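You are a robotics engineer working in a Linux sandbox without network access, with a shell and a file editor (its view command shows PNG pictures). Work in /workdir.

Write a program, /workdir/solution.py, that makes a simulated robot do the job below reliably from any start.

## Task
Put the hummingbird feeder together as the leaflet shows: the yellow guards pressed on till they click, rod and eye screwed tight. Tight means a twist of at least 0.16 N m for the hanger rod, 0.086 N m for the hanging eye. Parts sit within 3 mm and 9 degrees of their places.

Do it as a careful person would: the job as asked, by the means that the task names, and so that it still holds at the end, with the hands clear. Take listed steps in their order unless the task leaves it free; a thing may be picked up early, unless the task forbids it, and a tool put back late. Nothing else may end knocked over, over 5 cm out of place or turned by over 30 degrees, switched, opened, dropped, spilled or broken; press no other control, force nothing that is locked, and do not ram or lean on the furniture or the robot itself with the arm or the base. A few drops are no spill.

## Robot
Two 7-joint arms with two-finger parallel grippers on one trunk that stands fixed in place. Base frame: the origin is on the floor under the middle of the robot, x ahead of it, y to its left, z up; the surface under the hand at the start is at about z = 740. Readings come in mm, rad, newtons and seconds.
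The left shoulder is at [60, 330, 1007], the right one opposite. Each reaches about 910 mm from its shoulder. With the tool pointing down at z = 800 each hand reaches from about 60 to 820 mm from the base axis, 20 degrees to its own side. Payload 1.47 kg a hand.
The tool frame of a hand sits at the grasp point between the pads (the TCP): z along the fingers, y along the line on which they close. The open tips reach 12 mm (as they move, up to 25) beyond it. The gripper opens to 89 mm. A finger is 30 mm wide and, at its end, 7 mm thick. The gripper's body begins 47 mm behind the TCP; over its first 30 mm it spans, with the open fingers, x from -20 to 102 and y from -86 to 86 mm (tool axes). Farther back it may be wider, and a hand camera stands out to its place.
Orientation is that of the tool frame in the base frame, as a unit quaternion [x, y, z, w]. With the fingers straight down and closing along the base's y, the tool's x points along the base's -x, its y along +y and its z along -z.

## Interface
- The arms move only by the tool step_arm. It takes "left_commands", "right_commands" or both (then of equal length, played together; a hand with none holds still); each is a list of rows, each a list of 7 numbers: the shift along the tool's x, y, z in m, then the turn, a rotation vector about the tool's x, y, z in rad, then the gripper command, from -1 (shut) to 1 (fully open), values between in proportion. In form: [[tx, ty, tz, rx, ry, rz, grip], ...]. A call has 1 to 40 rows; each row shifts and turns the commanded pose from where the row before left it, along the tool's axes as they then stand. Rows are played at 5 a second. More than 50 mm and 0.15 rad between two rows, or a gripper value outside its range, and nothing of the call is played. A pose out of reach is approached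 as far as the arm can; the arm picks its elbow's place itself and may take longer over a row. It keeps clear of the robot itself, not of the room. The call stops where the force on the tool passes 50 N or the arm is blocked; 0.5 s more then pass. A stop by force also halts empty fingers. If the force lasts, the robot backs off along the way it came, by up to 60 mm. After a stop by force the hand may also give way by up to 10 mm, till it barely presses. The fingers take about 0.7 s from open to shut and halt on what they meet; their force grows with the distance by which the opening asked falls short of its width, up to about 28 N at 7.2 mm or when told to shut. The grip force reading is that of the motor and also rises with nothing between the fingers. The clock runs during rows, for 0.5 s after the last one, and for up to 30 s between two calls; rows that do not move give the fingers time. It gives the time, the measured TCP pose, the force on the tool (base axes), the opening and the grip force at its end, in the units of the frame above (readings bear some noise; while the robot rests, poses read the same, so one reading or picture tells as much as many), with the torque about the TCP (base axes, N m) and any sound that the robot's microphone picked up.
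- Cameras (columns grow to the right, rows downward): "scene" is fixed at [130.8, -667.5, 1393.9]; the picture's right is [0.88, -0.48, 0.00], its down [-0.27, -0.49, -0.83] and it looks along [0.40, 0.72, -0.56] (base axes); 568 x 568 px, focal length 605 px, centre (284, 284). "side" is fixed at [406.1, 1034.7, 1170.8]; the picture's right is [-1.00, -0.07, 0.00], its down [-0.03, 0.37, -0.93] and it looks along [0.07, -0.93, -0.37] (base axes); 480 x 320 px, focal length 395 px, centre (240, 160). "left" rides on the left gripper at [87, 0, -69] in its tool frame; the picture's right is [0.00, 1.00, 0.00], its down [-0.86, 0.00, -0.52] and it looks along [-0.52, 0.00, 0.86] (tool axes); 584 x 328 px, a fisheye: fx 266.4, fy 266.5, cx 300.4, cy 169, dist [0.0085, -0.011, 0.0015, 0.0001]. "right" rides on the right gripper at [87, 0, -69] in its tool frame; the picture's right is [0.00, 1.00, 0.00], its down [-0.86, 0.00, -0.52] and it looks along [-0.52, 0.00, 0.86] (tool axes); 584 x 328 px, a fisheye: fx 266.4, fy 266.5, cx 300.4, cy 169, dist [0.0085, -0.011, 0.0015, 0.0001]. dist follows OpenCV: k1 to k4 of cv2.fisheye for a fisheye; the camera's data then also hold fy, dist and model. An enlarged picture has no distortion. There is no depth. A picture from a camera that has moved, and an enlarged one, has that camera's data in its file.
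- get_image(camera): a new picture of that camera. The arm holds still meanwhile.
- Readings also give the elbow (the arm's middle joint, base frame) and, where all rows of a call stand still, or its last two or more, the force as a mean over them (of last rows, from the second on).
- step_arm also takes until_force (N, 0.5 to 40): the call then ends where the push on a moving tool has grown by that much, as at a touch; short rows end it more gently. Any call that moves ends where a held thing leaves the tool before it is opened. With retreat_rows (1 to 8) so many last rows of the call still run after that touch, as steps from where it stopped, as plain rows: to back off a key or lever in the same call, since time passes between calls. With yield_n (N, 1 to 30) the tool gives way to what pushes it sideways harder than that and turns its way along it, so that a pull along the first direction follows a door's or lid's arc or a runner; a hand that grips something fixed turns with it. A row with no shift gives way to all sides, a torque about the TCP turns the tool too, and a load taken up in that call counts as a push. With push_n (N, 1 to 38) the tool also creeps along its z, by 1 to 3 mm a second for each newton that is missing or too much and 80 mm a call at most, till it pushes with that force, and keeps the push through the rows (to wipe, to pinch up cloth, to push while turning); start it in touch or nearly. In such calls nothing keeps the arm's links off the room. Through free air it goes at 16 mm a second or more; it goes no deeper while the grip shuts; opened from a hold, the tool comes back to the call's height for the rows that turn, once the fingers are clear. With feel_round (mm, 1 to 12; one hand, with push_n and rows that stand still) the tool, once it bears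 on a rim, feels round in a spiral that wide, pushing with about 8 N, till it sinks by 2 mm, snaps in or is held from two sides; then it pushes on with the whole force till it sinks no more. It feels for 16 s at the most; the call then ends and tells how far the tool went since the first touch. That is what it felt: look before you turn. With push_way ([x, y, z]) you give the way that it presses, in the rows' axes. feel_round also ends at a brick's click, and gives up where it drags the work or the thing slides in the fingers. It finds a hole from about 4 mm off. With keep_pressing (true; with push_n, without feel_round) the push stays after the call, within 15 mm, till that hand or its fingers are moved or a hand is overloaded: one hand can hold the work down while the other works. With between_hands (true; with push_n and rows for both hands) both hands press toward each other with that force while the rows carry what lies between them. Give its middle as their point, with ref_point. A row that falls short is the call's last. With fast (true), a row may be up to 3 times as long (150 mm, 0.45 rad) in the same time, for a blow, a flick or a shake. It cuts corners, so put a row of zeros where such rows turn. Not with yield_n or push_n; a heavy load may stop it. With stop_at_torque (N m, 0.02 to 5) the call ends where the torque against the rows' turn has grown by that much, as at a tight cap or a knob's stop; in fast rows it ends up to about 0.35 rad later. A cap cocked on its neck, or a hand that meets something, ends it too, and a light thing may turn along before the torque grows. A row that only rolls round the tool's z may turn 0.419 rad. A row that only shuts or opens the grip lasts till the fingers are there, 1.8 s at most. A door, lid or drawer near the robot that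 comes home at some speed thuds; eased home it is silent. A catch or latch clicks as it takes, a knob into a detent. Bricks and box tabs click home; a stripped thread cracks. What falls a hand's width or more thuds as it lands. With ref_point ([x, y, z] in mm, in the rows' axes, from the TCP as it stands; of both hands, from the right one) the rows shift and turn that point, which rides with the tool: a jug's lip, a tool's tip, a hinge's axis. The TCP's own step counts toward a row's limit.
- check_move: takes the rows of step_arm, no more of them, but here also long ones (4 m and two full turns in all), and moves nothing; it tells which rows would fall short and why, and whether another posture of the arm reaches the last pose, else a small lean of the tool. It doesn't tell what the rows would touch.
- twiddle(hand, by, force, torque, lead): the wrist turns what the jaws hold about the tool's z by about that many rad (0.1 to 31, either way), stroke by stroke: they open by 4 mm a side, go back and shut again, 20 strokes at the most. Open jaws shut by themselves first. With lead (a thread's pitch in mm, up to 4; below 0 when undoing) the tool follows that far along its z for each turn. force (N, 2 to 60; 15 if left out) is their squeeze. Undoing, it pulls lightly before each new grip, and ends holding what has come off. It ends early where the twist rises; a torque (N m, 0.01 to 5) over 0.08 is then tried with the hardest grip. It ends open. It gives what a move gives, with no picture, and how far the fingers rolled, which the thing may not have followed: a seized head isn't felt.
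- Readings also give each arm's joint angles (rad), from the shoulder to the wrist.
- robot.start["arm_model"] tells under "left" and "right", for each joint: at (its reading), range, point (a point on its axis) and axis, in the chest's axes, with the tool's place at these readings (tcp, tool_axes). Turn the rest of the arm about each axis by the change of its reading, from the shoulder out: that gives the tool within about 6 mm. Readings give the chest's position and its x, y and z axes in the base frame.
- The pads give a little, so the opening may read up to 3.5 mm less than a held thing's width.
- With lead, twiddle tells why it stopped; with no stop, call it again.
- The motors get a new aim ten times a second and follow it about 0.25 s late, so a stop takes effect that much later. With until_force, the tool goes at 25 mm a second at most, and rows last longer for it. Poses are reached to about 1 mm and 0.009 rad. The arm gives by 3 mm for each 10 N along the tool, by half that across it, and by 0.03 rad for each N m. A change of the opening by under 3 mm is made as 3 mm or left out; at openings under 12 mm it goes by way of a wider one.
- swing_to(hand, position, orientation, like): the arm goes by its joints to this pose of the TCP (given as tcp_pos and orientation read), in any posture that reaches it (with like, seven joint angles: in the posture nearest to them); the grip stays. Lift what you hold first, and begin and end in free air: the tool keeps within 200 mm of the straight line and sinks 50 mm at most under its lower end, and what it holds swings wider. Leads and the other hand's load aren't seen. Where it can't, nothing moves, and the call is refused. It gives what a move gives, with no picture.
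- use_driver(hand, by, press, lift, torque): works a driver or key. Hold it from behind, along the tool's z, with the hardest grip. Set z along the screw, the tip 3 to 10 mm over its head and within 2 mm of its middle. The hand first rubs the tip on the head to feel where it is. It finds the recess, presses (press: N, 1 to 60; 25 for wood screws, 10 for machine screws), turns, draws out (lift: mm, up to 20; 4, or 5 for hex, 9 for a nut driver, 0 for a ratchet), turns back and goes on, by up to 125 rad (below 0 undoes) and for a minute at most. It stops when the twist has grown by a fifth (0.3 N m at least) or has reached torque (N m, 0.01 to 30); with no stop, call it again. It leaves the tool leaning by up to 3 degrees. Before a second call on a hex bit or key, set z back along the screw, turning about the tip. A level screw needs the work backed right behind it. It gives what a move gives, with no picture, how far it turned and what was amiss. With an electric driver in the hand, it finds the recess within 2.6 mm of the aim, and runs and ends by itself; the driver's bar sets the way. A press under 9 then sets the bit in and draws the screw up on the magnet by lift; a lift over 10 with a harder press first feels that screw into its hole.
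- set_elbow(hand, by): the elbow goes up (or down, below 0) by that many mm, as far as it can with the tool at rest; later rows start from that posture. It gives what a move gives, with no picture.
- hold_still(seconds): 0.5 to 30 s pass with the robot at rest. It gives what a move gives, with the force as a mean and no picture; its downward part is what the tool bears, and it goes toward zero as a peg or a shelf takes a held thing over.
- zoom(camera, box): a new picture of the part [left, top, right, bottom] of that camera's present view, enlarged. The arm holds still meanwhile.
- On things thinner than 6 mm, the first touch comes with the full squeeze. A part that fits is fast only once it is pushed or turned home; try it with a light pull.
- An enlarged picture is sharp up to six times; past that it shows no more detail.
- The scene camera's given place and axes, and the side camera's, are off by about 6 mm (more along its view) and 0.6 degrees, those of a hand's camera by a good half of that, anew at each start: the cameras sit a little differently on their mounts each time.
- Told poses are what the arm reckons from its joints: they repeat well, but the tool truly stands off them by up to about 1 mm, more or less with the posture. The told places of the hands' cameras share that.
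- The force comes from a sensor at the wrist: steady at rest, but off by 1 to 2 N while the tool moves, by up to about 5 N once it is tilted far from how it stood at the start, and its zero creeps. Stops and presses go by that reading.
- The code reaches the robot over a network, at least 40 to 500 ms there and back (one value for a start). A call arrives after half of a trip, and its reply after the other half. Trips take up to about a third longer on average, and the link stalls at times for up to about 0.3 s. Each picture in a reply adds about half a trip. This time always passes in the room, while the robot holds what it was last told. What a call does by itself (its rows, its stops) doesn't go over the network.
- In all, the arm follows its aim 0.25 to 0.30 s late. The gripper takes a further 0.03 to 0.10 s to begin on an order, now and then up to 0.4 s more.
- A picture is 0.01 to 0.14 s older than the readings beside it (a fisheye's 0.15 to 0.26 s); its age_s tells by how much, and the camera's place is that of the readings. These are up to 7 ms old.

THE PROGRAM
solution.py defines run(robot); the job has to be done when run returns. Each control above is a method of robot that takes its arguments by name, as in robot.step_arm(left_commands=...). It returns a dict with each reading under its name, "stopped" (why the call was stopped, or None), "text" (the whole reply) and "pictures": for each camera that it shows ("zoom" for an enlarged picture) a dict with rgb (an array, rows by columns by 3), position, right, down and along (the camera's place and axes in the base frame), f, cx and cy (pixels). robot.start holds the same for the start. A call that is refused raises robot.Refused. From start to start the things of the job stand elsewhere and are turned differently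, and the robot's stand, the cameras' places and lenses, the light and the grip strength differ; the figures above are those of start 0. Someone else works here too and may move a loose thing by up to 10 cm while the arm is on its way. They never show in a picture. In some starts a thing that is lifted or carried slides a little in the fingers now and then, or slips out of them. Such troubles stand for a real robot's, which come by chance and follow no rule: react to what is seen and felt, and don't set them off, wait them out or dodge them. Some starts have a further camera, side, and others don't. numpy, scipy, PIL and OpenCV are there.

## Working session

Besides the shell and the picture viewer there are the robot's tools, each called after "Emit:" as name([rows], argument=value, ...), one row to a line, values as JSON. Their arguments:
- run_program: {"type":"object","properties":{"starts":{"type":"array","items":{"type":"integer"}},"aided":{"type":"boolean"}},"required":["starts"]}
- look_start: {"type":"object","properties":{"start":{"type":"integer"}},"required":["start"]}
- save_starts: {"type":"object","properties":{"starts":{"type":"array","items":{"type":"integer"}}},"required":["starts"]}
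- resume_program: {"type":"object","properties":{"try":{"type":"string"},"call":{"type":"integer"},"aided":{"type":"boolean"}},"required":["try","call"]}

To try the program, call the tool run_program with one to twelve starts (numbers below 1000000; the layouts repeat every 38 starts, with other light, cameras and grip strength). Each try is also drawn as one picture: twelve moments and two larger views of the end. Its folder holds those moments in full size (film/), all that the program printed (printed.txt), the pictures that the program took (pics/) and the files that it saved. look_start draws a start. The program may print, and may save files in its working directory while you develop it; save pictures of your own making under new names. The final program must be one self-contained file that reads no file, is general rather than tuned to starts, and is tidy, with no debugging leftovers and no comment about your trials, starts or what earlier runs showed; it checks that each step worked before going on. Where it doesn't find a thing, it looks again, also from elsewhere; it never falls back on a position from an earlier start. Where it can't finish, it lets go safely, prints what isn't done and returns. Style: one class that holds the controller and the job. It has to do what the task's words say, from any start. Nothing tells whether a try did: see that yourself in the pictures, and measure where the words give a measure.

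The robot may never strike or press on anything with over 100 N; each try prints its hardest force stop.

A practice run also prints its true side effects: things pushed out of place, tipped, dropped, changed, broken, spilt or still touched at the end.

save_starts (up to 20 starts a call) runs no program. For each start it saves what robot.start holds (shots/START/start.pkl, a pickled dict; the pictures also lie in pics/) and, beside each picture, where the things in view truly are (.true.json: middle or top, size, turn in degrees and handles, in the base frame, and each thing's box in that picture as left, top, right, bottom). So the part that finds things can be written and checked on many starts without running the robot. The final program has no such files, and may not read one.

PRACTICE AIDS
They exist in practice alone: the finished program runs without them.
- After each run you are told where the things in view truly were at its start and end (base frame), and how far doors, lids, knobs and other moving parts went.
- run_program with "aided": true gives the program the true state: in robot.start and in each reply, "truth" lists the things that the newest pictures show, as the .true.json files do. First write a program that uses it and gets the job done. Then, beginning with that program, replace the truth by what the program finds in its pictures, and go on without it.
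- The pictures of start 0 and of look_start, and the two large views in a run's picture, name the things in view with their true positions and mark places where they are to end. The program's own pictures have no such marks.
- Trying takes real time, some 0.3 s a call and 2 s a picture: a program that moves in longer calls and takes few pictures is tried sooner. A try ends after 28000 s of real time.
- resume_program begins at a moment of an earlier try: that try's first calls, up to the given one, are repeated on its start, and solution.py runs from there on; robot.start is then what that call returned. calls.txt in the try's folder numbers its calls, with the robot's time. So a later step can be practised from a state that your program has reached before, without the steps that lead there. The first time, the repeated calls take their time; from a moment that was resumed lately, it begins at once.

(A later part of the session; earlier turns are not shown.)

```bash
cd /workdir && grep -v "^ *[0-9]* [LR] t" runs/018_start23/log.txt | grep -v identify | cut -c1-165 | sed -n '1,200p' | grep -vE "> scan|> survey" | head -120
```

```text
 ==== step 1 look_round (((560, 230),),) call 2 cpu 0 real 7
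    mat [ 453.53 -404.28] [873.35 467.33] 0.44026440382003784 missing ['flower'] strays [array([775.82,  75.62,   6.  ])]
 ==== step 2 g ('left',) call 31 cpu 13 real 82
 > touch_mat left
    mount [] {'left': np.float64(746.3413601349979), 'right': 746.0}
 ==== step 3 g ('left',) call 36 cpu 13 real 97
 > calibrate left
  39 fit perch [464.15  27.27  -0.  ] d [-4.36 14.9   0.  ] yaw 88.6 (-0.1) lean 0.3 share 0.86 perch [467.0, 37.0] y88.0 t0 z[ 0. 15.]
  41 fit perch [463.11  22.67  -0.  ] d [-5.39 10.3  -0.  ] yaw 88.6 (-0.1) lean 0.3 share 0.83 perch [467.0, 37.0] y88.0 t0 z[ 0. 15.]
  43 fit perch [466.8   20.99  -0.  ] d [-1.7   8.62 -0.  ] yaw 88.6 (-0.1) lean 0.3 share 0.85 perch [467.0, 37.0] y88.0 t0 z[ 0. 15.]
  45 fit perch [469.33  21.93  -0.  ] d [0.83 9.56 0.  ] yaw 88.5 (-0.2) lean 0.3 share 0.81 perch [467.0, 37.0] y88.0 t0 z[ 0. 15.]
  47 fit perch [470.63  25.68  -0.  ] d [ 2.13 13.31 -0.  ] yaw 88.9 (+0.2) lean 0.3 share 0.94 perch [467.0, 37.0] y88.0 t0 z[ 0. 15.]
    mount [(array([-2.94,  1.27,  1.45]), array([-0.09, -0.18,  0.52]))] {'left': np.float64(746.3413601349979), 'right': 746.0}
 ==== step 4 g ('right',) call 47 cpu 14 real 128
 > touch_mat right
    mount [(array([-2.94,  1.27,  1.45]), array([-0.09, -0.18,  0.52]))] {'left': np.float64(746.3413601349979), 'right': np.float64(745.9413601349978)}
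 ==== step 5 g ('right',) call 53 cpu 14 real 147
 > calibrate right
  58 fit perch [464.93  23.59  -0.  ] d [-3.58 11.22  0.  ] yaw 88.7 (-0.0) lean 0.3 share 0.73 perch [467.0, 37.0] y88.0 t0 z[ 0. 15.]
  60 fit perch [469.26  25.8   -0.  ] d [ 0.76 13.42  0.  ] yaw 89.0 (+0.3) lean 0.3 share 0.83 perch [467.0, 37.0] y88.0 t0 z[ 0. 15.]
  62 fit perch [467.84  20.97  -0.  ] d [-0.67  8.6   0.  ] yaw 88.9 (+0.3) lean 0.3 share 0.75 perch [467.0, 37.0] y88.0 t0 z[ 0. 15.]
  64 fit perch [474.68  25.51  -0.  ] d [ 6.18 13.14  0.  ] yaw 88.9 (+0.2) lean 0.3 share 0.78 perch [467.0, 37.0] y88.0 t0 z[ 0. 15.]
  66 fit perch [467.75  28.15  -0.  ] d [-0.75 15.78  0.  ] yaw 88.6 (-0.0) lean 0.3 share 0.90 perch [467.0, 37.0] y88.0 t0 z[ 0. 15.]
    mount [(array([-2.94,  1.27,  1.45]), array([-0.09, -0.18,  0.52])), (array([ -2.84,   1.83, -10.09]), array([ 0.33, -0.1 ,  0.46]))] {'left': np.float64(746.341
 ==== step 6 look_round (((560, 230), (470, 110), (680, 150), (470, 400), (660, 420)),) call 66 cpu 15 real 181
    mat [ 450.85 -407.05] [872.43 469.31] -0.07730865478515626 missing [] strays []
 ==== step 7 place_basin () call 125 cpu 28 real 327
 > shift eye@[581. 113.  11.]
  > pick plan(left eye cost 15.9 yaw 65 pitch 54 h1 -> [587. 251.  30.] yaw -9 pitch -18)
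   132 fit eye [580.08 113.46  10.61] d [-0.94  0.6   0.01] yaw -25.6 (-0.3) lean 89.6 share 0.83 
  > set_down plan(left eye cost 15.9 yaw 64 pitch 54 h1 -> [587. 251.  30.] yaw -9 pitch -18)
 > shift perch@[464.  96.   0.]
  > pick plan(left perch cost 5.6 yaw 4 pitch -0 h0 -> [531. 382.  29.] yaw -40 pitch -0)
   145 fit perch [463.69  97.78   0.84] d [-0.25  1.35  0.66] yaw 3.9 (-0.4) lean 0.3 share 0.86 perch [476.0, 98.0] y4.0 t0 z[ 0. 15.]
  > set_down plan(left perch cost 5.6 yaw 4 pitch 0 h0 -> [531. 382.  29.] yaw -40 pitch -0)
 > shift perch@[468.  23.   0.]
  > pick plan(right perch cost 5.8 yaw 88 pitch -0 h0 -> [ 535. -179.   28.] yaw 64 pitch -0)
   159 fit perch [467.71  25.38   0.34] d [-0.32  1.94  0.  ] yaw 88.4 (+0.0) lean 0.4 share 0.93 perch [467.0, 37.0] y88.0 t0 z[ 0. 15.]
  > set_down plan(right perch cost 5.8 yaw 88 pitch -0 h0 -> [ 535. -179.   28.] yaw 64 pitch -0)
 > shift guard@[551.  20.   0.]
  > pick plan(left guard cost 5.4 yaw -30 pitch -0 h0 -> [511. 223.  28.] yaw -13 pitch -0)
   173 fit guard [549.96  20.64   0.11] d [-0.68  0.78  0.  ] yaw -0.0 (-0.0) lean 0.0 share 0.98 guard [550.0, 20.0] y94.0 t0 z[ 0. 14.]
  > set_down plan(left guard cost 5.4 yaw -30 pitch 0 h0 -> [511. 223.  28.] yaw -13 pitch -0)
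 > shift basin@[706.  32.   0.] .
  > pick plan(left basin cost 4.2 yaw -59 pitch 15 h0 -> [530.  47.  68.] yaw -76 pitch 15)
   188 fit basin [704.94  30.81   0.03] d [-0.74 -0.92  0.  ] yaw 0.8 (-0.0) lean 0.0 share 0.52 basin [705.0, 30.0] y-90.0 t0 z[ 0. 68.]
  > set_down plan(left basin cost 4.2 yaw -59 pitch 15 h0 -> [530.  47.  68.] yaw -76 pitch 15)
 ==== step 8 add ('cover', 1) call 197 cpu 40 real 543
 > pick plan(left cover cost 2.5 yaw 7 pitch -0 h0 -> [531.  44.  68.] yaw -30 pitch -0)
  201 fit cover [734.8 342.7   0. ] d [ 0. -0. -0.] yaw 82.2 (+0.3) lean 0.0 share 0.77 cover [735.0, 342.0] y-7.0 t0 z[ 0. 23.]
 PRINT Setback: the fingers did not close on the cover.
 > recover
  > let_go
  > look_at_feeder left 110
   208 fit feeder [530.73  44.15   0.  ] d [-0.46  0.09  0.  ] yaw 45.0 (-0.0) lean 0.0 share 0.43 basin [531.0, 43.0] y-107.0 t0 z[ 0. 68.]
 > pick plan(left cover cost 2.7 yaw 67 pitch 0 h0 -> [531.  44.  68.] yaw -60 pitch -0)
  225 fit cover [738.27 340.11   0.  ] d [ 3.47 -2.59 -0.  ] yaw 94.5 (+12.2) lean 0.0 share 0.06 
 PRINT Setback: the cover is not where it was.
 > recover
  > let_go
  > look_at_feeder left 110
   229 fit feeder [530.66  44.27   0.  ] d [-0.08  0.13  0.  ] yaw 45.0 (-0.0) lean 0.0 share 0.40 basin [531.0, 43.0] y-107.0 t0 z[ 0. 68.]
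 > shift cover@[786. 275.   0.]
  > pick plan(left cover cost 11.9 yaw -39 pitch 15 h0 -> [715. 313.  35.] yaw -1 pitch 15)
   255 fit cover [786.71 274.42   0.  ] d [ 0.24 -0.13  0.  ] yaw 82.5 (+1.0) lean 0.0 share 0.79 cover [787.0, 274.0] y-7.0 t0 z[ 0. 23.]
  > set_down plan(left cover cost 11.9 yaw -38 pitch 15 h0 -> [715. 313.  35.] yaw -1 pitch 15)
 > pick plan(left cover cost 2.4 yaw -2 pitch -0 h0 -> [531.  44.  68.] yaw -75 pitch 0)
  267 fit cover [722.22 313.66  -0.01] d [ 0.36 -0.31 -0.  ] yaw 27.9 (-0.2) lean 0.0 share 0.79 cover [722.0, 313.0] y28.0 t0 z[ 0. 23.]
  271 fit load [722.63 314.41  13.74] d [ 0.4   0.61 -0.  ] yaw 27.9 (+0.0) lean 0.0 share 0.84 cover [722.0, 314.0] y28.0 t0 z[ 0. 23.]
 > put_on left .
  274 fit load [657.29  77.91  96.12] d [-0.71 -0.18  0.27] yaw -45.5 (-0.4) lean 0.3 share 0.87 cover [657.0, 78.0] y-45.0 t0 z[ 82. 106.]
  275 fit feeder [527.57  43.91   0.  ] d [-3.09 -0.36  0.  ] yaw 45.0 (+0.0) lean 0.0 share 0.58 basin [531.0, 43.0] y-107.0 t0 z[ 0. 68.]
  283 fit load [654.69  78.9   96.25] d [-0.05 -0.01 -0.07] yaw -45.2 (-0.2) lean 0.2 share 0.83 cover [655.0, 79.0] y-45.0 t0 z[ 82. 106.]
  284 fit feeder [527.8   43.83   0.  ] d [ 0.23 -0.08  0.  ] yaw 45.0 (-0.0) lean 0.0 share 0.60 basin [531.0, 43.0] y-107.0 t0 z[ 0. 68.]
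 > check_seat left cover@[528.  44.  36.]
  295 fit feeder [528.69  43.84   0.  ] d [ 0.89  0.01 -0.  ] yaw 40.8 (-4.2) lean 0.0 share 0.40 basin [529.0, 44.0] y-118.0 t0 z[ 0. 68.] | cover [529.0, 43.0] y-5
  296 fit cover [528.59  43.91  35.7 ] d [-0.1   0.08  0.  ] yaw -53.0 (-3.8) lean 0.0 share 0.76 basin [529.0, 44.0] y-118.0 t0 z[ 0. 68.] | cover [529.0, 43.0] y-5
 ==== step 9 add ('flower', 1) call 296 cpu 63 real 880
 > shift flower@[ 762. -418.   -6.]
  > pick plan(right flower cost 9.5 yaw -57 pitch -0 h0 -> [ 626. -168.   27.] yaw 16 pitch 3)
   303 fit flower [ 760.2  -416.86   -2.94] d [-1.91  1.26  2.73] yaw 4.8 (+1.6) lean 13.1 share 0.88 flower [760.0, -419.0] y95.0 t14 z[-6. 12.]
  > set_down plan(right flower cost 9.5 yaw -55 pitch -5 h0 -> [ 626. -168.   27.] yaw 16 pitch 3)
 > pick plan(right flower cost 3.6 yaw 16 pitch 0 h0 -> [493.  13.  66.] yaw 41 pitch 0)
  315 fit flower [ 630.64 -167.92    0.  ] d [-0.04  0.01  0.  ] yaw 16.1 (+0.4) lean 0.0 share 0.89 flower [630.0, -169.0] y166.0 t0 z[ 0. 10.]
  319 fit load [ 630.38 -167.33    5.  ] d [-0.2   0.39  0.  ] yaw 16.1 (+0.1) lean 0.0 share 0.93 flower [630.0, -168.0] y166.0 t0 z[ 0. 10.]
 > put_on right .
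  322 fit load [478.96   0.72  77.97] d [-0.08  0.09 -0.43] yaw 40.6 (+0.0) lean 0.7 share 0.83 flower [479.0, 0.0] y-169.0 t0 z[73. 83.]
  323 fit feeder [528.78  44.52   0.  ] d [0.09 0.68 0.  ] yaw 37.3 (-3.6) lean 0.0 share 0.74 basin [529.0, 44.0] y-118.0 t0 z[ 0. 68.] | cover [529.0, 43.0] y-53.0
 > check_seat right flower@[491.  16.  40.]
  331 fit feeder [529.39  44.2    0.  ] d [ 0.61 -0.32  0.  ] yaw 37.3 (+0.1) lean 0.0 share 0.86 basin [529.0, 44.0] y-118.0 t0 z[ 0. 68.] | cover [529.0, 43.0] y-5
  332 fit flower [492.16  15.51  39.7 ] d [ 0.14 -0.18  0.  ] yaw 37.5 (+0.2) lean 0.0 share 0.94 flower [492.0, 15.0] y-173.0 t0 z[40. 50.]
 ==== step 10 add ('flower', 2) call 332 cpu 65 real 977
 ==== end call 332 cpu 65 real 977
```

```bash
cd /workdir && wc -l src/*.py && ls runs | tail -20
```

```text
    9 src/00_head.py
  197 src/10_geom.py
   96 src/15_parts.py
  160 src/20_cam.py
  105 src/30_find.py
  137 src/40_hand.py
 1050 src/50_job.py
 1754 total
014_start0
015_start0
015_start1
015_start23
015_start32
016_start0
016_start32
017_start0
017_start1
017_start12
017_start20
017_start23
017_start25
017_start32
017_start34
017_start36
017_start5
017_start6
017_start9
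018_start23
```

```bash
cd /workdir && cat src/50_job.py
```

```text
# ---------------------------------------------------------------- the job

TABLE_HEIGHT = 740.0
HOVER = 70.0                # height above a grip from which the hand looks at it
MARGIN = 12.0               # gap kept on the way
LEAFLET_SLOPE = 0.36        # the leaflet leans back from the mat's far edge by this much for each mm of height
ATTEMPTS = 6
SIDE = {'left': 1, 'right': -1}
OTHER = {'left': 'right', 'right': 'left'}
PITCHES = (0, 15, -15, 30, -30, 42, 54)
STATIONS = ((560, 230), (470, 110), (680, 150), (470, 400), (660, 420))      # camera places on a hand's side
COVER_TOP = RIM + PLATE
ROD_FOOT = RIM + HUB_TOP

# Where each kind of part belongs within the feeder, and the height of the peg's top that it goes over.
SEATS = {
    'cover': ([frame(UP * RIM)], STUD_TOP),
    'flower': ([T @ frame([PORT_RADIUS, 0, COVER_TOP], T[:3, :3].T) for T in QUARTERS], RIM + PORT_TOP),
    'guard': ([T @ frame([PORT_RADIUS, 0, COVER_TOP + FLOWER_TOP]) for T in QUARTERS], RIM + PORT_TOP),
    'perch': ([T @ frame([POST_RADIUS, 0, COVER_TOP]) for T in QUARTERS], RIM + POST_TOP),
    'rod': ([frame(UP * ROD_FOOT)], STUD_TOP),
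    'moat': ([frame(UP * (ROD_FOOT + COLLAR_TOP))], ROD_FOOT + ROD_TOP),
    'eye': ([frame(UP * (ROD_FOOT + COLLAR_TOP + MOAT_TOP))], ROD_FOOT + ROD_TOP),
}
# The screwed parts: the twist that is tight (N m), the thread's pitch, and the strokes that turn them
# (how many at most, the width and height of the grip, degrees in each row).
THREADS = {
    'rod': Record(tight=0.16, lead=1.3, strokes=11, width=17.8, tips=COLLAR_TOP - 10, rate=23),
    'eye': Record(tight=0.086, lead=1.0, strokes=12, width=3.4, tips=26, rate=12),
}
SEATED_TWIST = 0.06         # N m; a part that takes this much has come to its seat
STROKE_START, STROKE_END = 135.0, -125.0        # the hand's roll, in degrees
LAST_TURN = 40.0            # degrees that one grip may turn to make a part tight


class Setback(Exception):
    """A step didn't go as planned and has to be begun afresh."""


class FeederJob:
    """Drives the robot and builds the feeder. Heights are reckoned from the top of the mat."""

    def __init__(self, robot):
        self.robot, self.last = robot, robot.start
        self.floor = dict.fromkeys(HANDS, TABLE_HEIGHT + MAT_THICKNESS)
        self.mount = dict.fromkeys(HANDS)
        self.opening = dict.fromkeys(HANDS, FULLY_OPEN)
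        self.held = dict.fromkeys(HANDS)
        self.aim, self.shoulder, self.wide, self.lens, self.mat_colour = {}, {}, {}, {}, {}
        for hand in HANDS:
            self.aim[hand] = self.pose(hand)
            self.shoulder[hand] = (np.array(robot.start['chest position']) - UP * self.floor[hand]
                                   + robot.start['arm_model'][hand]['point'][0])
            self.wide[hand] = make_view(robot.start['pictures'][hand], self.floor[hand], None)
            self.lens[hand] = np.linalg.inv(self.pose(hand)) @ self.wide[hand].told
        self.mat = None         # the mat's middle, axes and half sizes
        self.site = None        # where the feeder is to be built
        self.feeder = None      # the frame of the basin on its site, turned as the cover is
        self.parts = []         # those at rest; seat is a mounted part's frame within the feeder
        self.strays = []        # places of patches of colour that weren't recognised
        self.heard = ''
        self.setbacks = 0
        self.chance = np.random.default_rng(0)

    # ------------------------------------------------------------ moving

    def pose(self, hand):
        return frame(np.array(self.last[f'{hand}_tcp_pos']) - UP * self.floor[hand],
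                     Rotation.from_quat(self.last[f'{hand}_orientation']).as_matrix())

    def width(self, hand):
        return self.last[f'{hand}_gripper_width']

    def force(self, hand):
        return np.array(self.last.get(f'{hand}_mean force', self.last[f'{hand}_contact_force']), float)

    def facing(self, hand, place):
        return bearing(place[:2] - self.shoulder[hand][:2])

    def roll(self, hand, T):
        return wrap(tool_yaw(T) - self.facing(hand, T[:3, 3]))

    def between(self, hand, start, goal, pace):
        """Poses, one to a row, that lead straight from start to goal without passing the wrist's stop."""
        first, last = (np.array([*T[:3, 3], *tool_swing(T), self.facing(hand, T[:3, 3]) + self.roll(hand, T)])
                       for T in (start, goal))
        change = last - first
        count = max(np.linalg.norm(change[:3]) / pace,
                    (np.linalg.norm(change[3:6]) + np.radians(abs(change[6]))) / 0.145)
        return [frame(p[:3], Rotation.from_rotvec(p[3:6]).as_matrix() @ tool_axes(p[6]))
                for p in np.linspace(first, last, max(1, int(np.ceil(count))) + 1)[1:]]

    def follow(self, hand, poses, **stops):
        """Takes the tool through poses, a row each, and tells whether one of the stops cut that short."""
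        for first in range(0, len(poses), 40):
            rows = []
            for T in poses[first:first + 40]:
                step = np.linalg.inv(self.aim[hand]) @ T
                rows.append(np.round([*step[:3, 3] / 1000, *Rotation.from_matrix(step[:3, :3]).as_rotvec(),
                                      2 * self.opening[hand] / FULLY_OPEN - 1], 7).tolist())
                self.aim[hand] = T
            self.last = self.robot.step_arm(**{f'{hand}_commands': rows}, **stops)
            self.heard += self.last['text']
            if self.last['stopped'] or 'push_n' in stops:
                self.aim[hand] = self.pose(hand)
            if self.held[hand] and self.width(hand) < max(1.0, self.held[hand].width - 6):
                lost, self.held[hand] = self.held[hand], None
                raise Setback(f'the {lost.kind} slipped out of the fingers')
            if self.last['stopped'] and not stops:
                raise Setback(self.last['stopped'])
            if self.last['stopped']:
                return True
        return False

    def move(self, hand, *goals, pace=45.0, rest=1):
        """Moves the tool through free air, straight from goal to goal."""
        for _ in range(2):
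            poses = [self.aim[hand]]
            for goal in goals:
                poses += self.between(hand, poses[-1], goal, pace) + [goal]
            self.follow(hand, poses[1:] + poses[-1:] * (rest - 1))
            miss = np.linalg.inv(self.aim[hand]) @ self.pose(hand)
            distance, angle = np.linalg.norm(miss[:3, 3]), Rotation.from_matrix(miss[:3, :3]).magnitude()
            if distance < (1.5 if rest > 1 else 5.0) and angle < (0.012 if rest > 1 else 0.04):
                return
            self.follow(hand, poses[-1:] * 3)
            self.aim[hand], goals, rest = self.pose(hand), goals[-1:], 3
        if distance > 3.0 or angle > 0.03:
            raise Setback(f'the {hand} hand fell short of its goal')

    def settle(self, hand, goal):
        """Brings the tool to a nearby pose as exactly as the joints allow."""
        self.move(hand, goal, pace=10.0, rest=2)
        for _ in range(2):
            miss = goal[:3, 3] - self.pose(hand)[:3, 3]
            if np.hypot(*miss[:2]) > 0.35:
                self.follow(hand, [shifted(self.aim[hand], 0.7 * miss)] * 2)

    def lower(self, hand, depth, pace, force=4.0):
        """Lowers the tool by depth or until it touches, and tells whether it did touch."""
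        start = self.aim[hand]
        touched = self.follow(hand, self.between(hand, start, raised(start, -depth), pace), until_force=force)
        self.aim[hand] = raised(start, self.aim[hand][2, 3] - start[2, 3])
        return touched

    def rise(self, hand, height, pace=25.0, rest=1):
        self.move(hand, raised(self.aim[hand], height), pace=pace, rest=rest)

    def set_jaws(self, hand, opening):
        if opening != self.opening[hand]:
            self.opening[hand] = opening
            self.follow(hand, [self.aim[hand]])

    def bulk(self, hand, T):
        """The columns that the hand and its load take up in this pose."""
        movers, load = hand_columns(T, max(self.opening[hand], self.width(hand))), self.held[hand]
        return np.vstack([movers, columns(load.kind, T @ np.linalg.inv(load.hold))]) if load else movers

    def standing(self, without=None):
        """The columns of everything at rest."""
        return np.vstack([np.zeros((0, 5))] + [columns(part.kind, part.T) for part in self.parts if part is not without]
                         + [[[*place[:2], 0, 20, 12]] for place in self.strays])

    def leaflet_gap(self, movers):
        depth = (movers[:, :2] - self.mat.middle) @ self.mat.axes[:, 0] + movers[:, 4]
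        return (self.mat.half[0] + 8 + LEAFLET_SLOPE * movers[:, 2] - depth).min()

    def lifted(self, hand, T, standing=None):
        """The pose, raised as far as it takes to keep the hand and its load clear of everything."""
        movers = self.bulk(hand, T)
        sideways, above = gaps(movers, self.standing() if standing is None else standing)
        return raised(T, MARGIN - min(above[sideways < MARGIN].min(initial=MARGIN), movers[:, 2].min()))

    def travel(self, hand, goal, rest=1):
        """Takes the hand to a pose, over whatever is in the way but no higher than it must."""
        corners = [self.aim[hand], goal]
        if self.mat is not None and apart(corners[0][:3, 3], goal[:3, 3]) > 25:
            for index, T in enumerate(corners[:]):
                sweep = self.leaflet_gap(np.array([[*T[:2, 3], T[2, 3] + 40, 0, 115]]))
                if sweep < 0:
                    corners.insert(-1 if index else 1, shifted(T, np.append(sweep * self.mat.axes[:, 0], 0)))
        standing = self.standing()
        path = [T for a, b in zip(corners, corners[1:]) for T in self.between(hand, a, b, 12.0)]
        heights = [(T[2, 3], self.lifted(hand, T, standing)[2, 3]) for T in path]
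        level = max([needed for height, needed in heights if needed > height + 1], default=None)
        if level is not None:
            corners = [corners[0]] + [raised(T, max(0, level - T[2, 3])) for T in corners] + [goal]
        self.move(hand, *[b for a, b in zip(corners, corners[1:]) if not np.allclose(a, b)] or [goal], rest=rest)

    def cramp(self, hand):
        """How far the upper arm has turned out of its easy posture, in rad."""
        return np.abs(np.take(self.last[f'{hand}_joint angles'], [0, 2])).max()

    def park(self, hand):
        """Takes a hand out of the way, and its arm back to an easy posture."""
        T = frame([380, 440 * SIDE[hand], 250], tool_axes(0))
        if np.linalg.norm(self.aim[hand][:3, 3] - T[:3, 3]) > 10:
            self.travel(hand, T)
        if self.cramp(hand) > 0.9:
            self.last = self.robot.swing_to(hand=hand, position=(T[:3, 3] + UP * self.floor[hand]).tolist(),
                                            orientation=Rotation.from_matrix(T[:3, :3]).as_quat().tolist(),
                                            like=EASY_POSTURE)
            self.aim[hand] = self.pose(hand)

    def take_over(self, hand):
        """Gets a hand ready to work alone."""
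        self.park(OTHER[hand])
        if self.cramp(hand) > 1.6:
            self.park(hand)

    def unwind(self, hand):
        """Rolls the wrist to the middle of its range."""
        model = self.robot.start['arm_model'][hand]
        angle = np.degrees(self.last[f'{hand}_joint angles'][6]) * np.sign(model['axis'][6][2])
        start = self.aim[hand]
        self.follow(hand, [rolled(start, -part) for part in np.linspace(0, angle, 10)])

    # ------------------------------------------------------------ looking

    def view_of(self, hand, picture):
        view, load = make_view(picture, self.floor[hand], self.mount[hand]), self.held[hand]
        view.screens = placed(finger_solids(self.width(hand)), self.pose(hand))
        view.load = placed(KINDS[load.kind].solids, self.carried(hand)) if load else []
        return view

    def picture(self, hand):
        return self.view_of(hand, self.robot.get_image(camera=hand)['pictures'][hand])

    def zoom(self, hand, point, radius):
        wide, camera = self.wide[hand], self.pose(hand) @ self.lens[hand]
        if self.mount[hand] is not None:
            camera = camera @ self.mount[hand]
        half = wide.f * np.arctan(radius / np.linalg.norm(point - camera[:3, 3]))
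        box = np.clip(project(wide, point, camera) + [[-half], [half]], 0, wide.rgb.shape[1::-1])
        if np.ptp(box, axis=0).min() < half:
            raise Setback('a thing is out of view')
        return self.view_of(hand, self.robot.zoom(camera=hand, box=box.ravel().tolist())['pictures']['zoom'])

    def carried(self, hand):
        return self.pose(hand) @ np.linalg.inv(self.held[hand].hold)

    def loose(self, kind=None):
        return [part for part in self.parts if part.seat is None and kind in (None, part.kind)]

    def mounted(self, kind=None):
        return [part for part in self.parts if part.seat is not None and kind in (None, part.kind)]

    def forget(self, part):
        self.parts = [other for other in self.parts if other is not part]

    def inside_mat(self, places):
        """How far places lie inside the mat's edge."""
        return (self.mat.half - np.abs((places[..., :2] - self.mat.middle) @ self.mat.axes)).min(axis=-1)

    def ground(self, place, radius):
        """The height on which a thing at this place rests, and whether it can lie level there."""
        if self.mounted('cover') and apart(place, self.feeder[:3, 3]) < 88:
            return COVER_TOP, False
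        depth = self.inside_mat(place)
        return (0.0 if depth > 0 else -MAT_THICKNESS), depth > 0.6 * radius + 5 or depth < -radius - 5

    def measure_mat(self, views):
        points = []
        for hand, view in views.items():
            self.mat_colour[hand] = mat_colour(view)
            if self.mat_colour[hand] is None:
                raise Setback('the mat is not in view')
            mask = colour_masks(view, self.mat_colour[hand])['mat'] & (sight(view, all_pixels(view))[..., 2] < -0.5)
            mask = cv2.morphologyEx(mask.astype(np.uint8), cv2.MORPH_OPEN, np.ones((5, 5), np.uint8))
            _, labels, stats, _ = cv2.connectedComponentsWithStats(mask)
            points.append(on_level(view, all_pixels(view)[labels == 1 + stats[1:, 4].argmax()], 0)[:, :2])
        points = np.vstack(points)
        axes = turn('z', wrap(cv2.minAreaRect(points.astype(np.float32))[2], 90))[:2, :2]
        low, high = np.percentile(points @ axes, [0.05, 99.95], axis=0)
        self.mat = Record(middle=axes @ (low + high) / 2, axes=axes, half=(high - low) / 2)

    def look_from(self, hand, place):
        """Sets the hand's camera high over a place, looking straight down."""
        self.take_over(hand)
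        axes = tool_axes(0, 31)
        self.travel(hand, frame([*place[:2], 335] - axes @ self.lens[hand][:3, 3], axes), rest=3)

    def examine(self, hand, kinds, place):
        """Takes a close look at a place and notes the part, of one of these kinds, that lies there."""
< truncated lines 285-751 >
...      if blockers:
                self.shift(blockers[0])
            elif apart(self.find('basin').T[:3, 3], self.site) > 8:
                self.shift(self.find('basin'), self.site)
            else:
                basin = self.find('basin')
                basin.seat = np.eye(4)
                self.set_feeder(frame(basin.T[:3, 3] * [1, 1, 0], turn('z', 45)))
                return
        raise Setback('the basin is not on its site')

    def add(self, kind, count):
        """Sees to it that so many parts of this kind sit on the feeder."""
        while len(self.mounted(kind)) < count:
            self.heard = ''
            hand, part, grip = self.bring(kind)
            self.release(hand, grip.width)
            self.rise(hand, HOVER, rest=3)
            self.check_seat(hand, part)
            part.fast = kind != 'guard' or 'snap' in self.heard
        for part in self.mounted(kind):
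            if not part.fast:
                self.click(part)

    def reach_for(self, hands, poses, opening, standing):
        """The hand and the pose, of those given, that are the least awkward."""
        cost, hand, pose = min(((self.pose_cost(hand, T, opening, standing) + self.jitter(), hand, T)
                                for hand in hands for T in poses), key=lambda choice: choice[0])
        if cost == np.inf:
            raise Setback('there is no room for the hand')
        return hand, pose

    def press(self, hand, force, until=None):
        """Builds up a downward push in small steps, giving way sideways, until a sound is heard."""
        self.follow(hand, [self.aim[hand]] * 2)
        zero, self.heard = self.force(hand), ''
        for _ in range(16):
            push = self.force(hand) - zero
            if push[2] > force - 1.5 or (until and until in self.heard):
                return
            step = np.array([*np.clip(0.2 * push[:2], -1, 1), -np.clip((force - push[2]) / 2, 1, 3)])
            self.follow(hand, [shifted(self.aim[hand], step / 2)] + [shifted(self.aim[hand], step)] * 3)

    def click(self, guard):
        """Presses a guard home with the shut fingertips."""
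        top = carry(guard.T, UP * (GUARD_TOP + 1.5 + tip_reach(0)))
        hand, pose = self.reach_for(HANDS, [frame(top, tool_axes(yaw)) for yaw in range(0, 360, 15)], 0,
                                    self.standing(guard))
        self.take_over(hand)
        self.set_jaws(hand, 0.0)
        self.travel(hand, raised(pose, 14))
        self.move(hand, raised(pose, 3), pace=8.0)
        self.press(hand, 39, until='snap')
        guard.fast = 'snap' in self.heard
        self.move(hand, raised(pose, 3), raised(pose, 30), pace=12.0)
        if not guard.fast:
            raise Setback('a guard did not click')

    def wind(self, hand, part, sweep, rate, centre):
        """Presses on the gripped part and turns it clockwise; tells whether the twist rose on the way."""
        start, lead = raised(self.aim[hand], -3.5), THREADS[part.kind].lead
        self.follow(hand, [raised(start, 1.5), start])
        angles = np.linspace(0, sweep, max(1, int(np.ceil(sweep / rate))) + 1)[1:]
        rose = self.follow(hand, [raised(swung(start, centre, -angle), -lead * angle / 360) for angle in angles],
                           stop_at_torque=SEATED_TWIST)
        self.note_turn(hand, part)
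        if not rose:
            self.follow(hand, [raised(self.aim[hand], 3.0)])
        return rose

    def note_turn(self, hand, part):
        """Notes that a screwed part is turned as the hand that grips it."""
        part.T = frame(part.T[:3, 3], turn('z', tool_yaw(self.pose(hand))))
        part.seat = np.linalg.inv(self.feeder) @ part.T

    def grip_from_above(self, hand, part):
        """Grips a part on its thread, with the tool along its axis and as much turn to go as may be.
        Gives the twist that was read just before the fingers closed."""
        thread, facing = THREADS[part.kind], self.facing(hand, part.T[:3, 3])
        self.set_jaws(hand, 38.0)
        for extra in (0, 60, 120):      # the eye's ring may have turned unseen
            ring = (STROKE_START + facing - bearing(part.T[:, 0]) - extra) % 180
            roll = STROKE_START - (ring if part.kind == 'eye' else 0)
            pose = frame(carry(part.T, UP * (thread.tips + tip_reach(thread.width))), tool_axes(facing + roll))
            if apart(self.aim[hand][:3, 3], pose[:3, 3]) > 10:
                self.travel(hand, raised(pose, HOVER))
            start, back = self.aim[hand], roll - self.roll(hand, self.aim[hand])
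            self.follow(hand, [rolled(start, angle) for angle in np.linspace(0, back, 2 + int(abs(back) / 23))[1:]])
            self.move(hand, pose, pace=15.0, rest=3)
            self.locate_feeder(hand, carry(part.T, UP * (20 if part.kind == 'rod' else -10)), 60, span=9, swing=0)
            self.settle(hand, frame([*part.T[:2, 3], pose[2, 3]], pose[:3, :3]))
            zero = self.twist_felt(hand, part)
            self.set_jaws(hand, 0.0)
            if max(1, thread.width - 3.5) < self.width(hand) < thread.width + 3:
                return zero
            self.set_jaws(hand, 38.0)
        raise Setback(f'the fingers did not close on the {part.kind}')

    def screw_down(self, hand, part):
        """Turns a part down its thread, stroke by stroke, until the twist rises twice running."""
        thread = THREADS[part.kind]
        for _ in range(thread.strokes):
            self.grip_from_above(hand, part)
            sweep = self.roll(hand, self.aim[hand]) - STROKE_END
            if (self.wind(hand, part, sweep, thread.rate, self.aim[hand][:3, 3])
                    and self.wind(hand, part, 20, 4, self.aim[hand][:3, 3])):
                break
        self.set_jaws(hand, 38.0)

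    def twist_felt(self, hand, part):
        """The twist on the hand about a part's axis, with the sensor's offset still in it."""
        arm = (self.pose(hand)[:3, 3] - part.T[:3, 3]) / 1000
        return (self.last[f'{hand}_moment'] + np.cross(arm, self.force(hand)))[2]

    def twist_tight(self, hand, part, zero):
        """Turns the gripped part on in small steps until it is well tight, and lets go of it. zero is
        what twist_felt gave for the free hand; it drifts with the pose, so it is read again at the end."""
        tight, twists, turned = THREADS[part.kind].tight, [0.0, 0.0], 0.0
        while min(twists[-2:]) < 1.5 * tight and twists[-1] < 1.8 * tight and turned < LAST_TURN:
            step = np.clip(30 * (1.5 * tight - twists[-1]), 1.0, 5.0)
            self.follow(hand, [swung(self.aim[hand], part.T[:3, 3], -step)] * 3)
            twists.append(self.twist_felt(hand, part) - zero)
            turned += step
        self.note_turn(hand, part)
        self.follow(hand, [raised(self.aim[hand], self.pose(hand)[2, 3] - self.aim[hand][2, 3])])
        self.set_jaws(hand, 38.0)
        self.follow(hand, [self.aim[hand]] * 2)
        part.fast = np.mean(sorted(twists)[-2:]) + zero - self.twist_felt(hand, part) > 1.3 * tight

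    def holding_poses(self, hand):
        """Poses in which a hand presses on the cover between two flowers, leaning out to its own side."""
        for way, skew in itertools.product(bearing(self.feeder[:, 0]) + np.arange(45, 360, 90), (0, -20, 20)):
            if abs(wrap(way + skew - 90 * SIDE[hand])) < 60:
                corner = self.feeder[:3, 3] + 54 * heading(way) + UP * (COVER_TOP + 2)
                axes = tool_axes(way + skew, -30)
                yield abs(skew) / 20, frame(corner - axes @ [PAD_HALF, 0, tip_reach(0)], axes)

    def plan_tightening(self, rod):
        """A plan for one hand to grip the rod's nut from aside; rest is where the other holds the feeder."""
        def ends(_, grip):
            return [(0, swung(rod.T @ grip.hold, rod.T[:3, 3], -LAST_TURN), None)]

        plans, choices = [], [grip for grip in self.grips_on(rod, [-30]) if grip.handle == 1]
        for hand in HANDS:
            handy = [grip for grip in choices
                     if abs(wrap(tool_yaw(rod.T @ grip.hold) - 90 * SIDE[hand] - LAST_TURN / 2)) < 50]
            for extra, rest in self.holding_poses(OTHER[hand]):
                extra += self.pose_cost(OTHER[hand], rest, 0, self.standing())
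                plan = extra < np.inf and self.plan(rod, handy, ends, [hand],
                                                    np.vstack([self.standing(rod), hand_columns(rest, 0)]))
                if plan:
                    plans.append(Record(**{**vars(plan), 'cost': plan.cost + extra, 'rest': rest}))
        if not plans:
            raise Setback('there is no room to tighten the rod')
        return min(plans, key=lambda plan: plan.cost)

    def tighten_rod(self, hand, rod):
        """Twists the rod tight by its nut, while the other hand keeps the feeder from turning."""
        self.rise(hand, HOVER)
        self.look_at_feeder(hand, 20)
        plan = self.plan_tightening(rod)
        hand, holder = plan.hand, OTHER[plan.hand]
        self.take_over(hand)
        self.reach_round(plan)
        start = self.aim[hand]
        self.set_jaws(holder, 0.0)
        self.travel(holder, raised(plan.rest, HOVER))
        self.move(holder, raised(plan.rest, 2), pace=15.0)
        self.press(holder, 15)
        for _ in range(3):
            self.move(hand, start, rest=2)
            zero = self.twist_felt(hand, rod)
            self.close_on(hand, rod, plan.grip.width)
            self.twist_tight(hand, rod, zero)
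            if rod.fast:
                break
        self.move(holder, raised(plan.rest, 3), raised(plan.rest, HOVER), pace=15.0)
        self.park(holder)
        self.rise(hand, HOVER + 40)

    def tighten_eye(self, hand, eye):
        """Twists the eye tight by its ring, pressing so that the feeder doesn't turn along."""
        for force in (12, 17, 22):
            zero = self.grip_from_above(hand, eye)
            self.press(hand, force)
            self.twist_tight(hand, eye, zero)
            if eye.fast:
                break
        self.rise(hand, HOVER)

    def screw_on(self, kind):
        if self.mounted(kind):
            hand, part = self.nearer_hand(), self.mounted(kind)[0]
            self.take_over(hand)
        else:
            hand, part, _ = self.bring(kind)
            self.wind(hand, part, self.roll(hand, self.aim[hand]) - STROKE_END, 8, part.T[:3, 3])
        self.screw_down(hand, part)
        (self.tighten_rod if kind == 'rod' else self.tighten_eye)(hand, part)
        if not part.fast:
            raise Setback(f'the {kind} did not get tight')

    def nearer_hand(self):
        return 'left' if self.feeder[1, 3] + 40 * (self.jitter() - self.jitter()) > 0 else 'right'

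    def inspect(self):
        """Looks at every part on the feeder once more, and turns back a perch that has crept round."""
        self.look_at_feeder(self.nearer_hand(), 20)
        for perch in self.mounted('perch'):
            plan = self.plan(perch, [grip for grip in self.grips_on(perch, [0]) if grip.handle == 0],
                             lambda _, grip: [(0, perch.T @ grip.hold, None)])
            if plan is None:
                continue
            hand = plan.hand
            self.take_over(hand)
            self.set_jaws(hand, jaw_opening(plan.grip.width))
            for _ in range(3):
                self.travel(hand, raised(perch.T @ plan.grip.hold, HOVER), rest=3)
                self.locate_feeder(hand, carry(perch.T, [-25, 0, 5]), 70)
                T = self.locate(self.zoom(hand, middle(perch), 45), perch, 5)
                if abs(wrap(bearing(T[:, 0]) - bearing(perch.T[:, 0]))) < 5:
                    break
                self.reach_round(plan)
                self.close_on(hand, perch, plan.grip.width)
                self.move(hand, self.feeder @ perch.seat @ plan.grip.hold)
                self.release(hand, plan.grip.width)
                self.set_feeder(self.feeder)

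    # ------------------------------------------------------------ the whole

    def let_go(self):
        """Frees both hands: what they hold is set down on the mat."""
        for hand in HANDS:
            load = self.held[hand]
            if not load:
                self.set_jaws(hand, min(FULLY_OPEN, self.width(hand) + 12) if self.width(hand) > 1 else 0.0)
            if self.mat is not None and self.aim[hand][2, 3] < 245:
                self.follow(hand, self.between(hand, self.aim[hand], raised(self.aim[hand], 40), 10.0))
        for hand in HANDS:
            load = self.held[hand]
            if load:
                part = Record(kind=load.kind, T=self.carried(hand))
                plan = self.plan_shift(part, [Record(hold=load.hold, width=load.width, cost=0)], [hand])
                if plan is None:
                    raise Setback(f'there is nowhere to set the {load.kind} down')
                self.set_down(plan)

    def recover(self):
        self.let_go()
        if self.feeder is not None:
            self.look_at_feeder(self.nearer_hand(), 110)
        if self.mat is not None:
            self.survey()

    def persist(self, step, *details):
        """Does a step, and after a setback puts things in order and tries again."""
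        for self.setbacks in range(ATTEMPTS):
            try:
                if self.setbacks:
                    self.recover()
                return step(*details)
            except (Setback, self.robot.Refused) as setback:
                print(f'Setback: {setback}.')
        raise Setback('too many setbacks')

    def steps(self):
        yield 'looking round', self.look_round, STATIONS[:1]
        for hand in HANDS:
            yield f'feeling for the mat with the {hand} hand', self.touch_mat, hand
            yield f'checking the {hand} camera', self.calibrate, hand
        yield 'looking round again', self.look_round, STATIONS
        yield 'the basin', self.place_basin
        for kind in ('cover', 'flower', 'guard', 'perch', 'rod', 'moat', 'eye'):
            for count in range(1, KINDS[kind].count + 1):
                name = f'{kind} {count}' if KINDS[kind].count > 1 else f'the {kind}'
                yield (name, self.screw_on, kind) if kind in THREADS else (name, self.add, kind, count)
        yield 'the last check', self.inspect

    def run(self):
        to_do = list(self.steps())
        try:
            for hand in HANDS:
                self.unwind(hand)
            while to_do:
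                self.persist(*to_do[0][1:])
                to_do.pop(0)
        except Setback:
            print('Not done: ' + ', '.join(step[0] for step in to_do) + '.')
        else:
            print('The feeder is put together.')
        try:
            self.let_go()
            for hand in HANDS:
                self.park(hand)
        except (Setback, self.robot.Refused) as setback:
            print(f'The hands could not be cleared: {setback}.')


def run(robot):
    FeederJob(robot).run()
```

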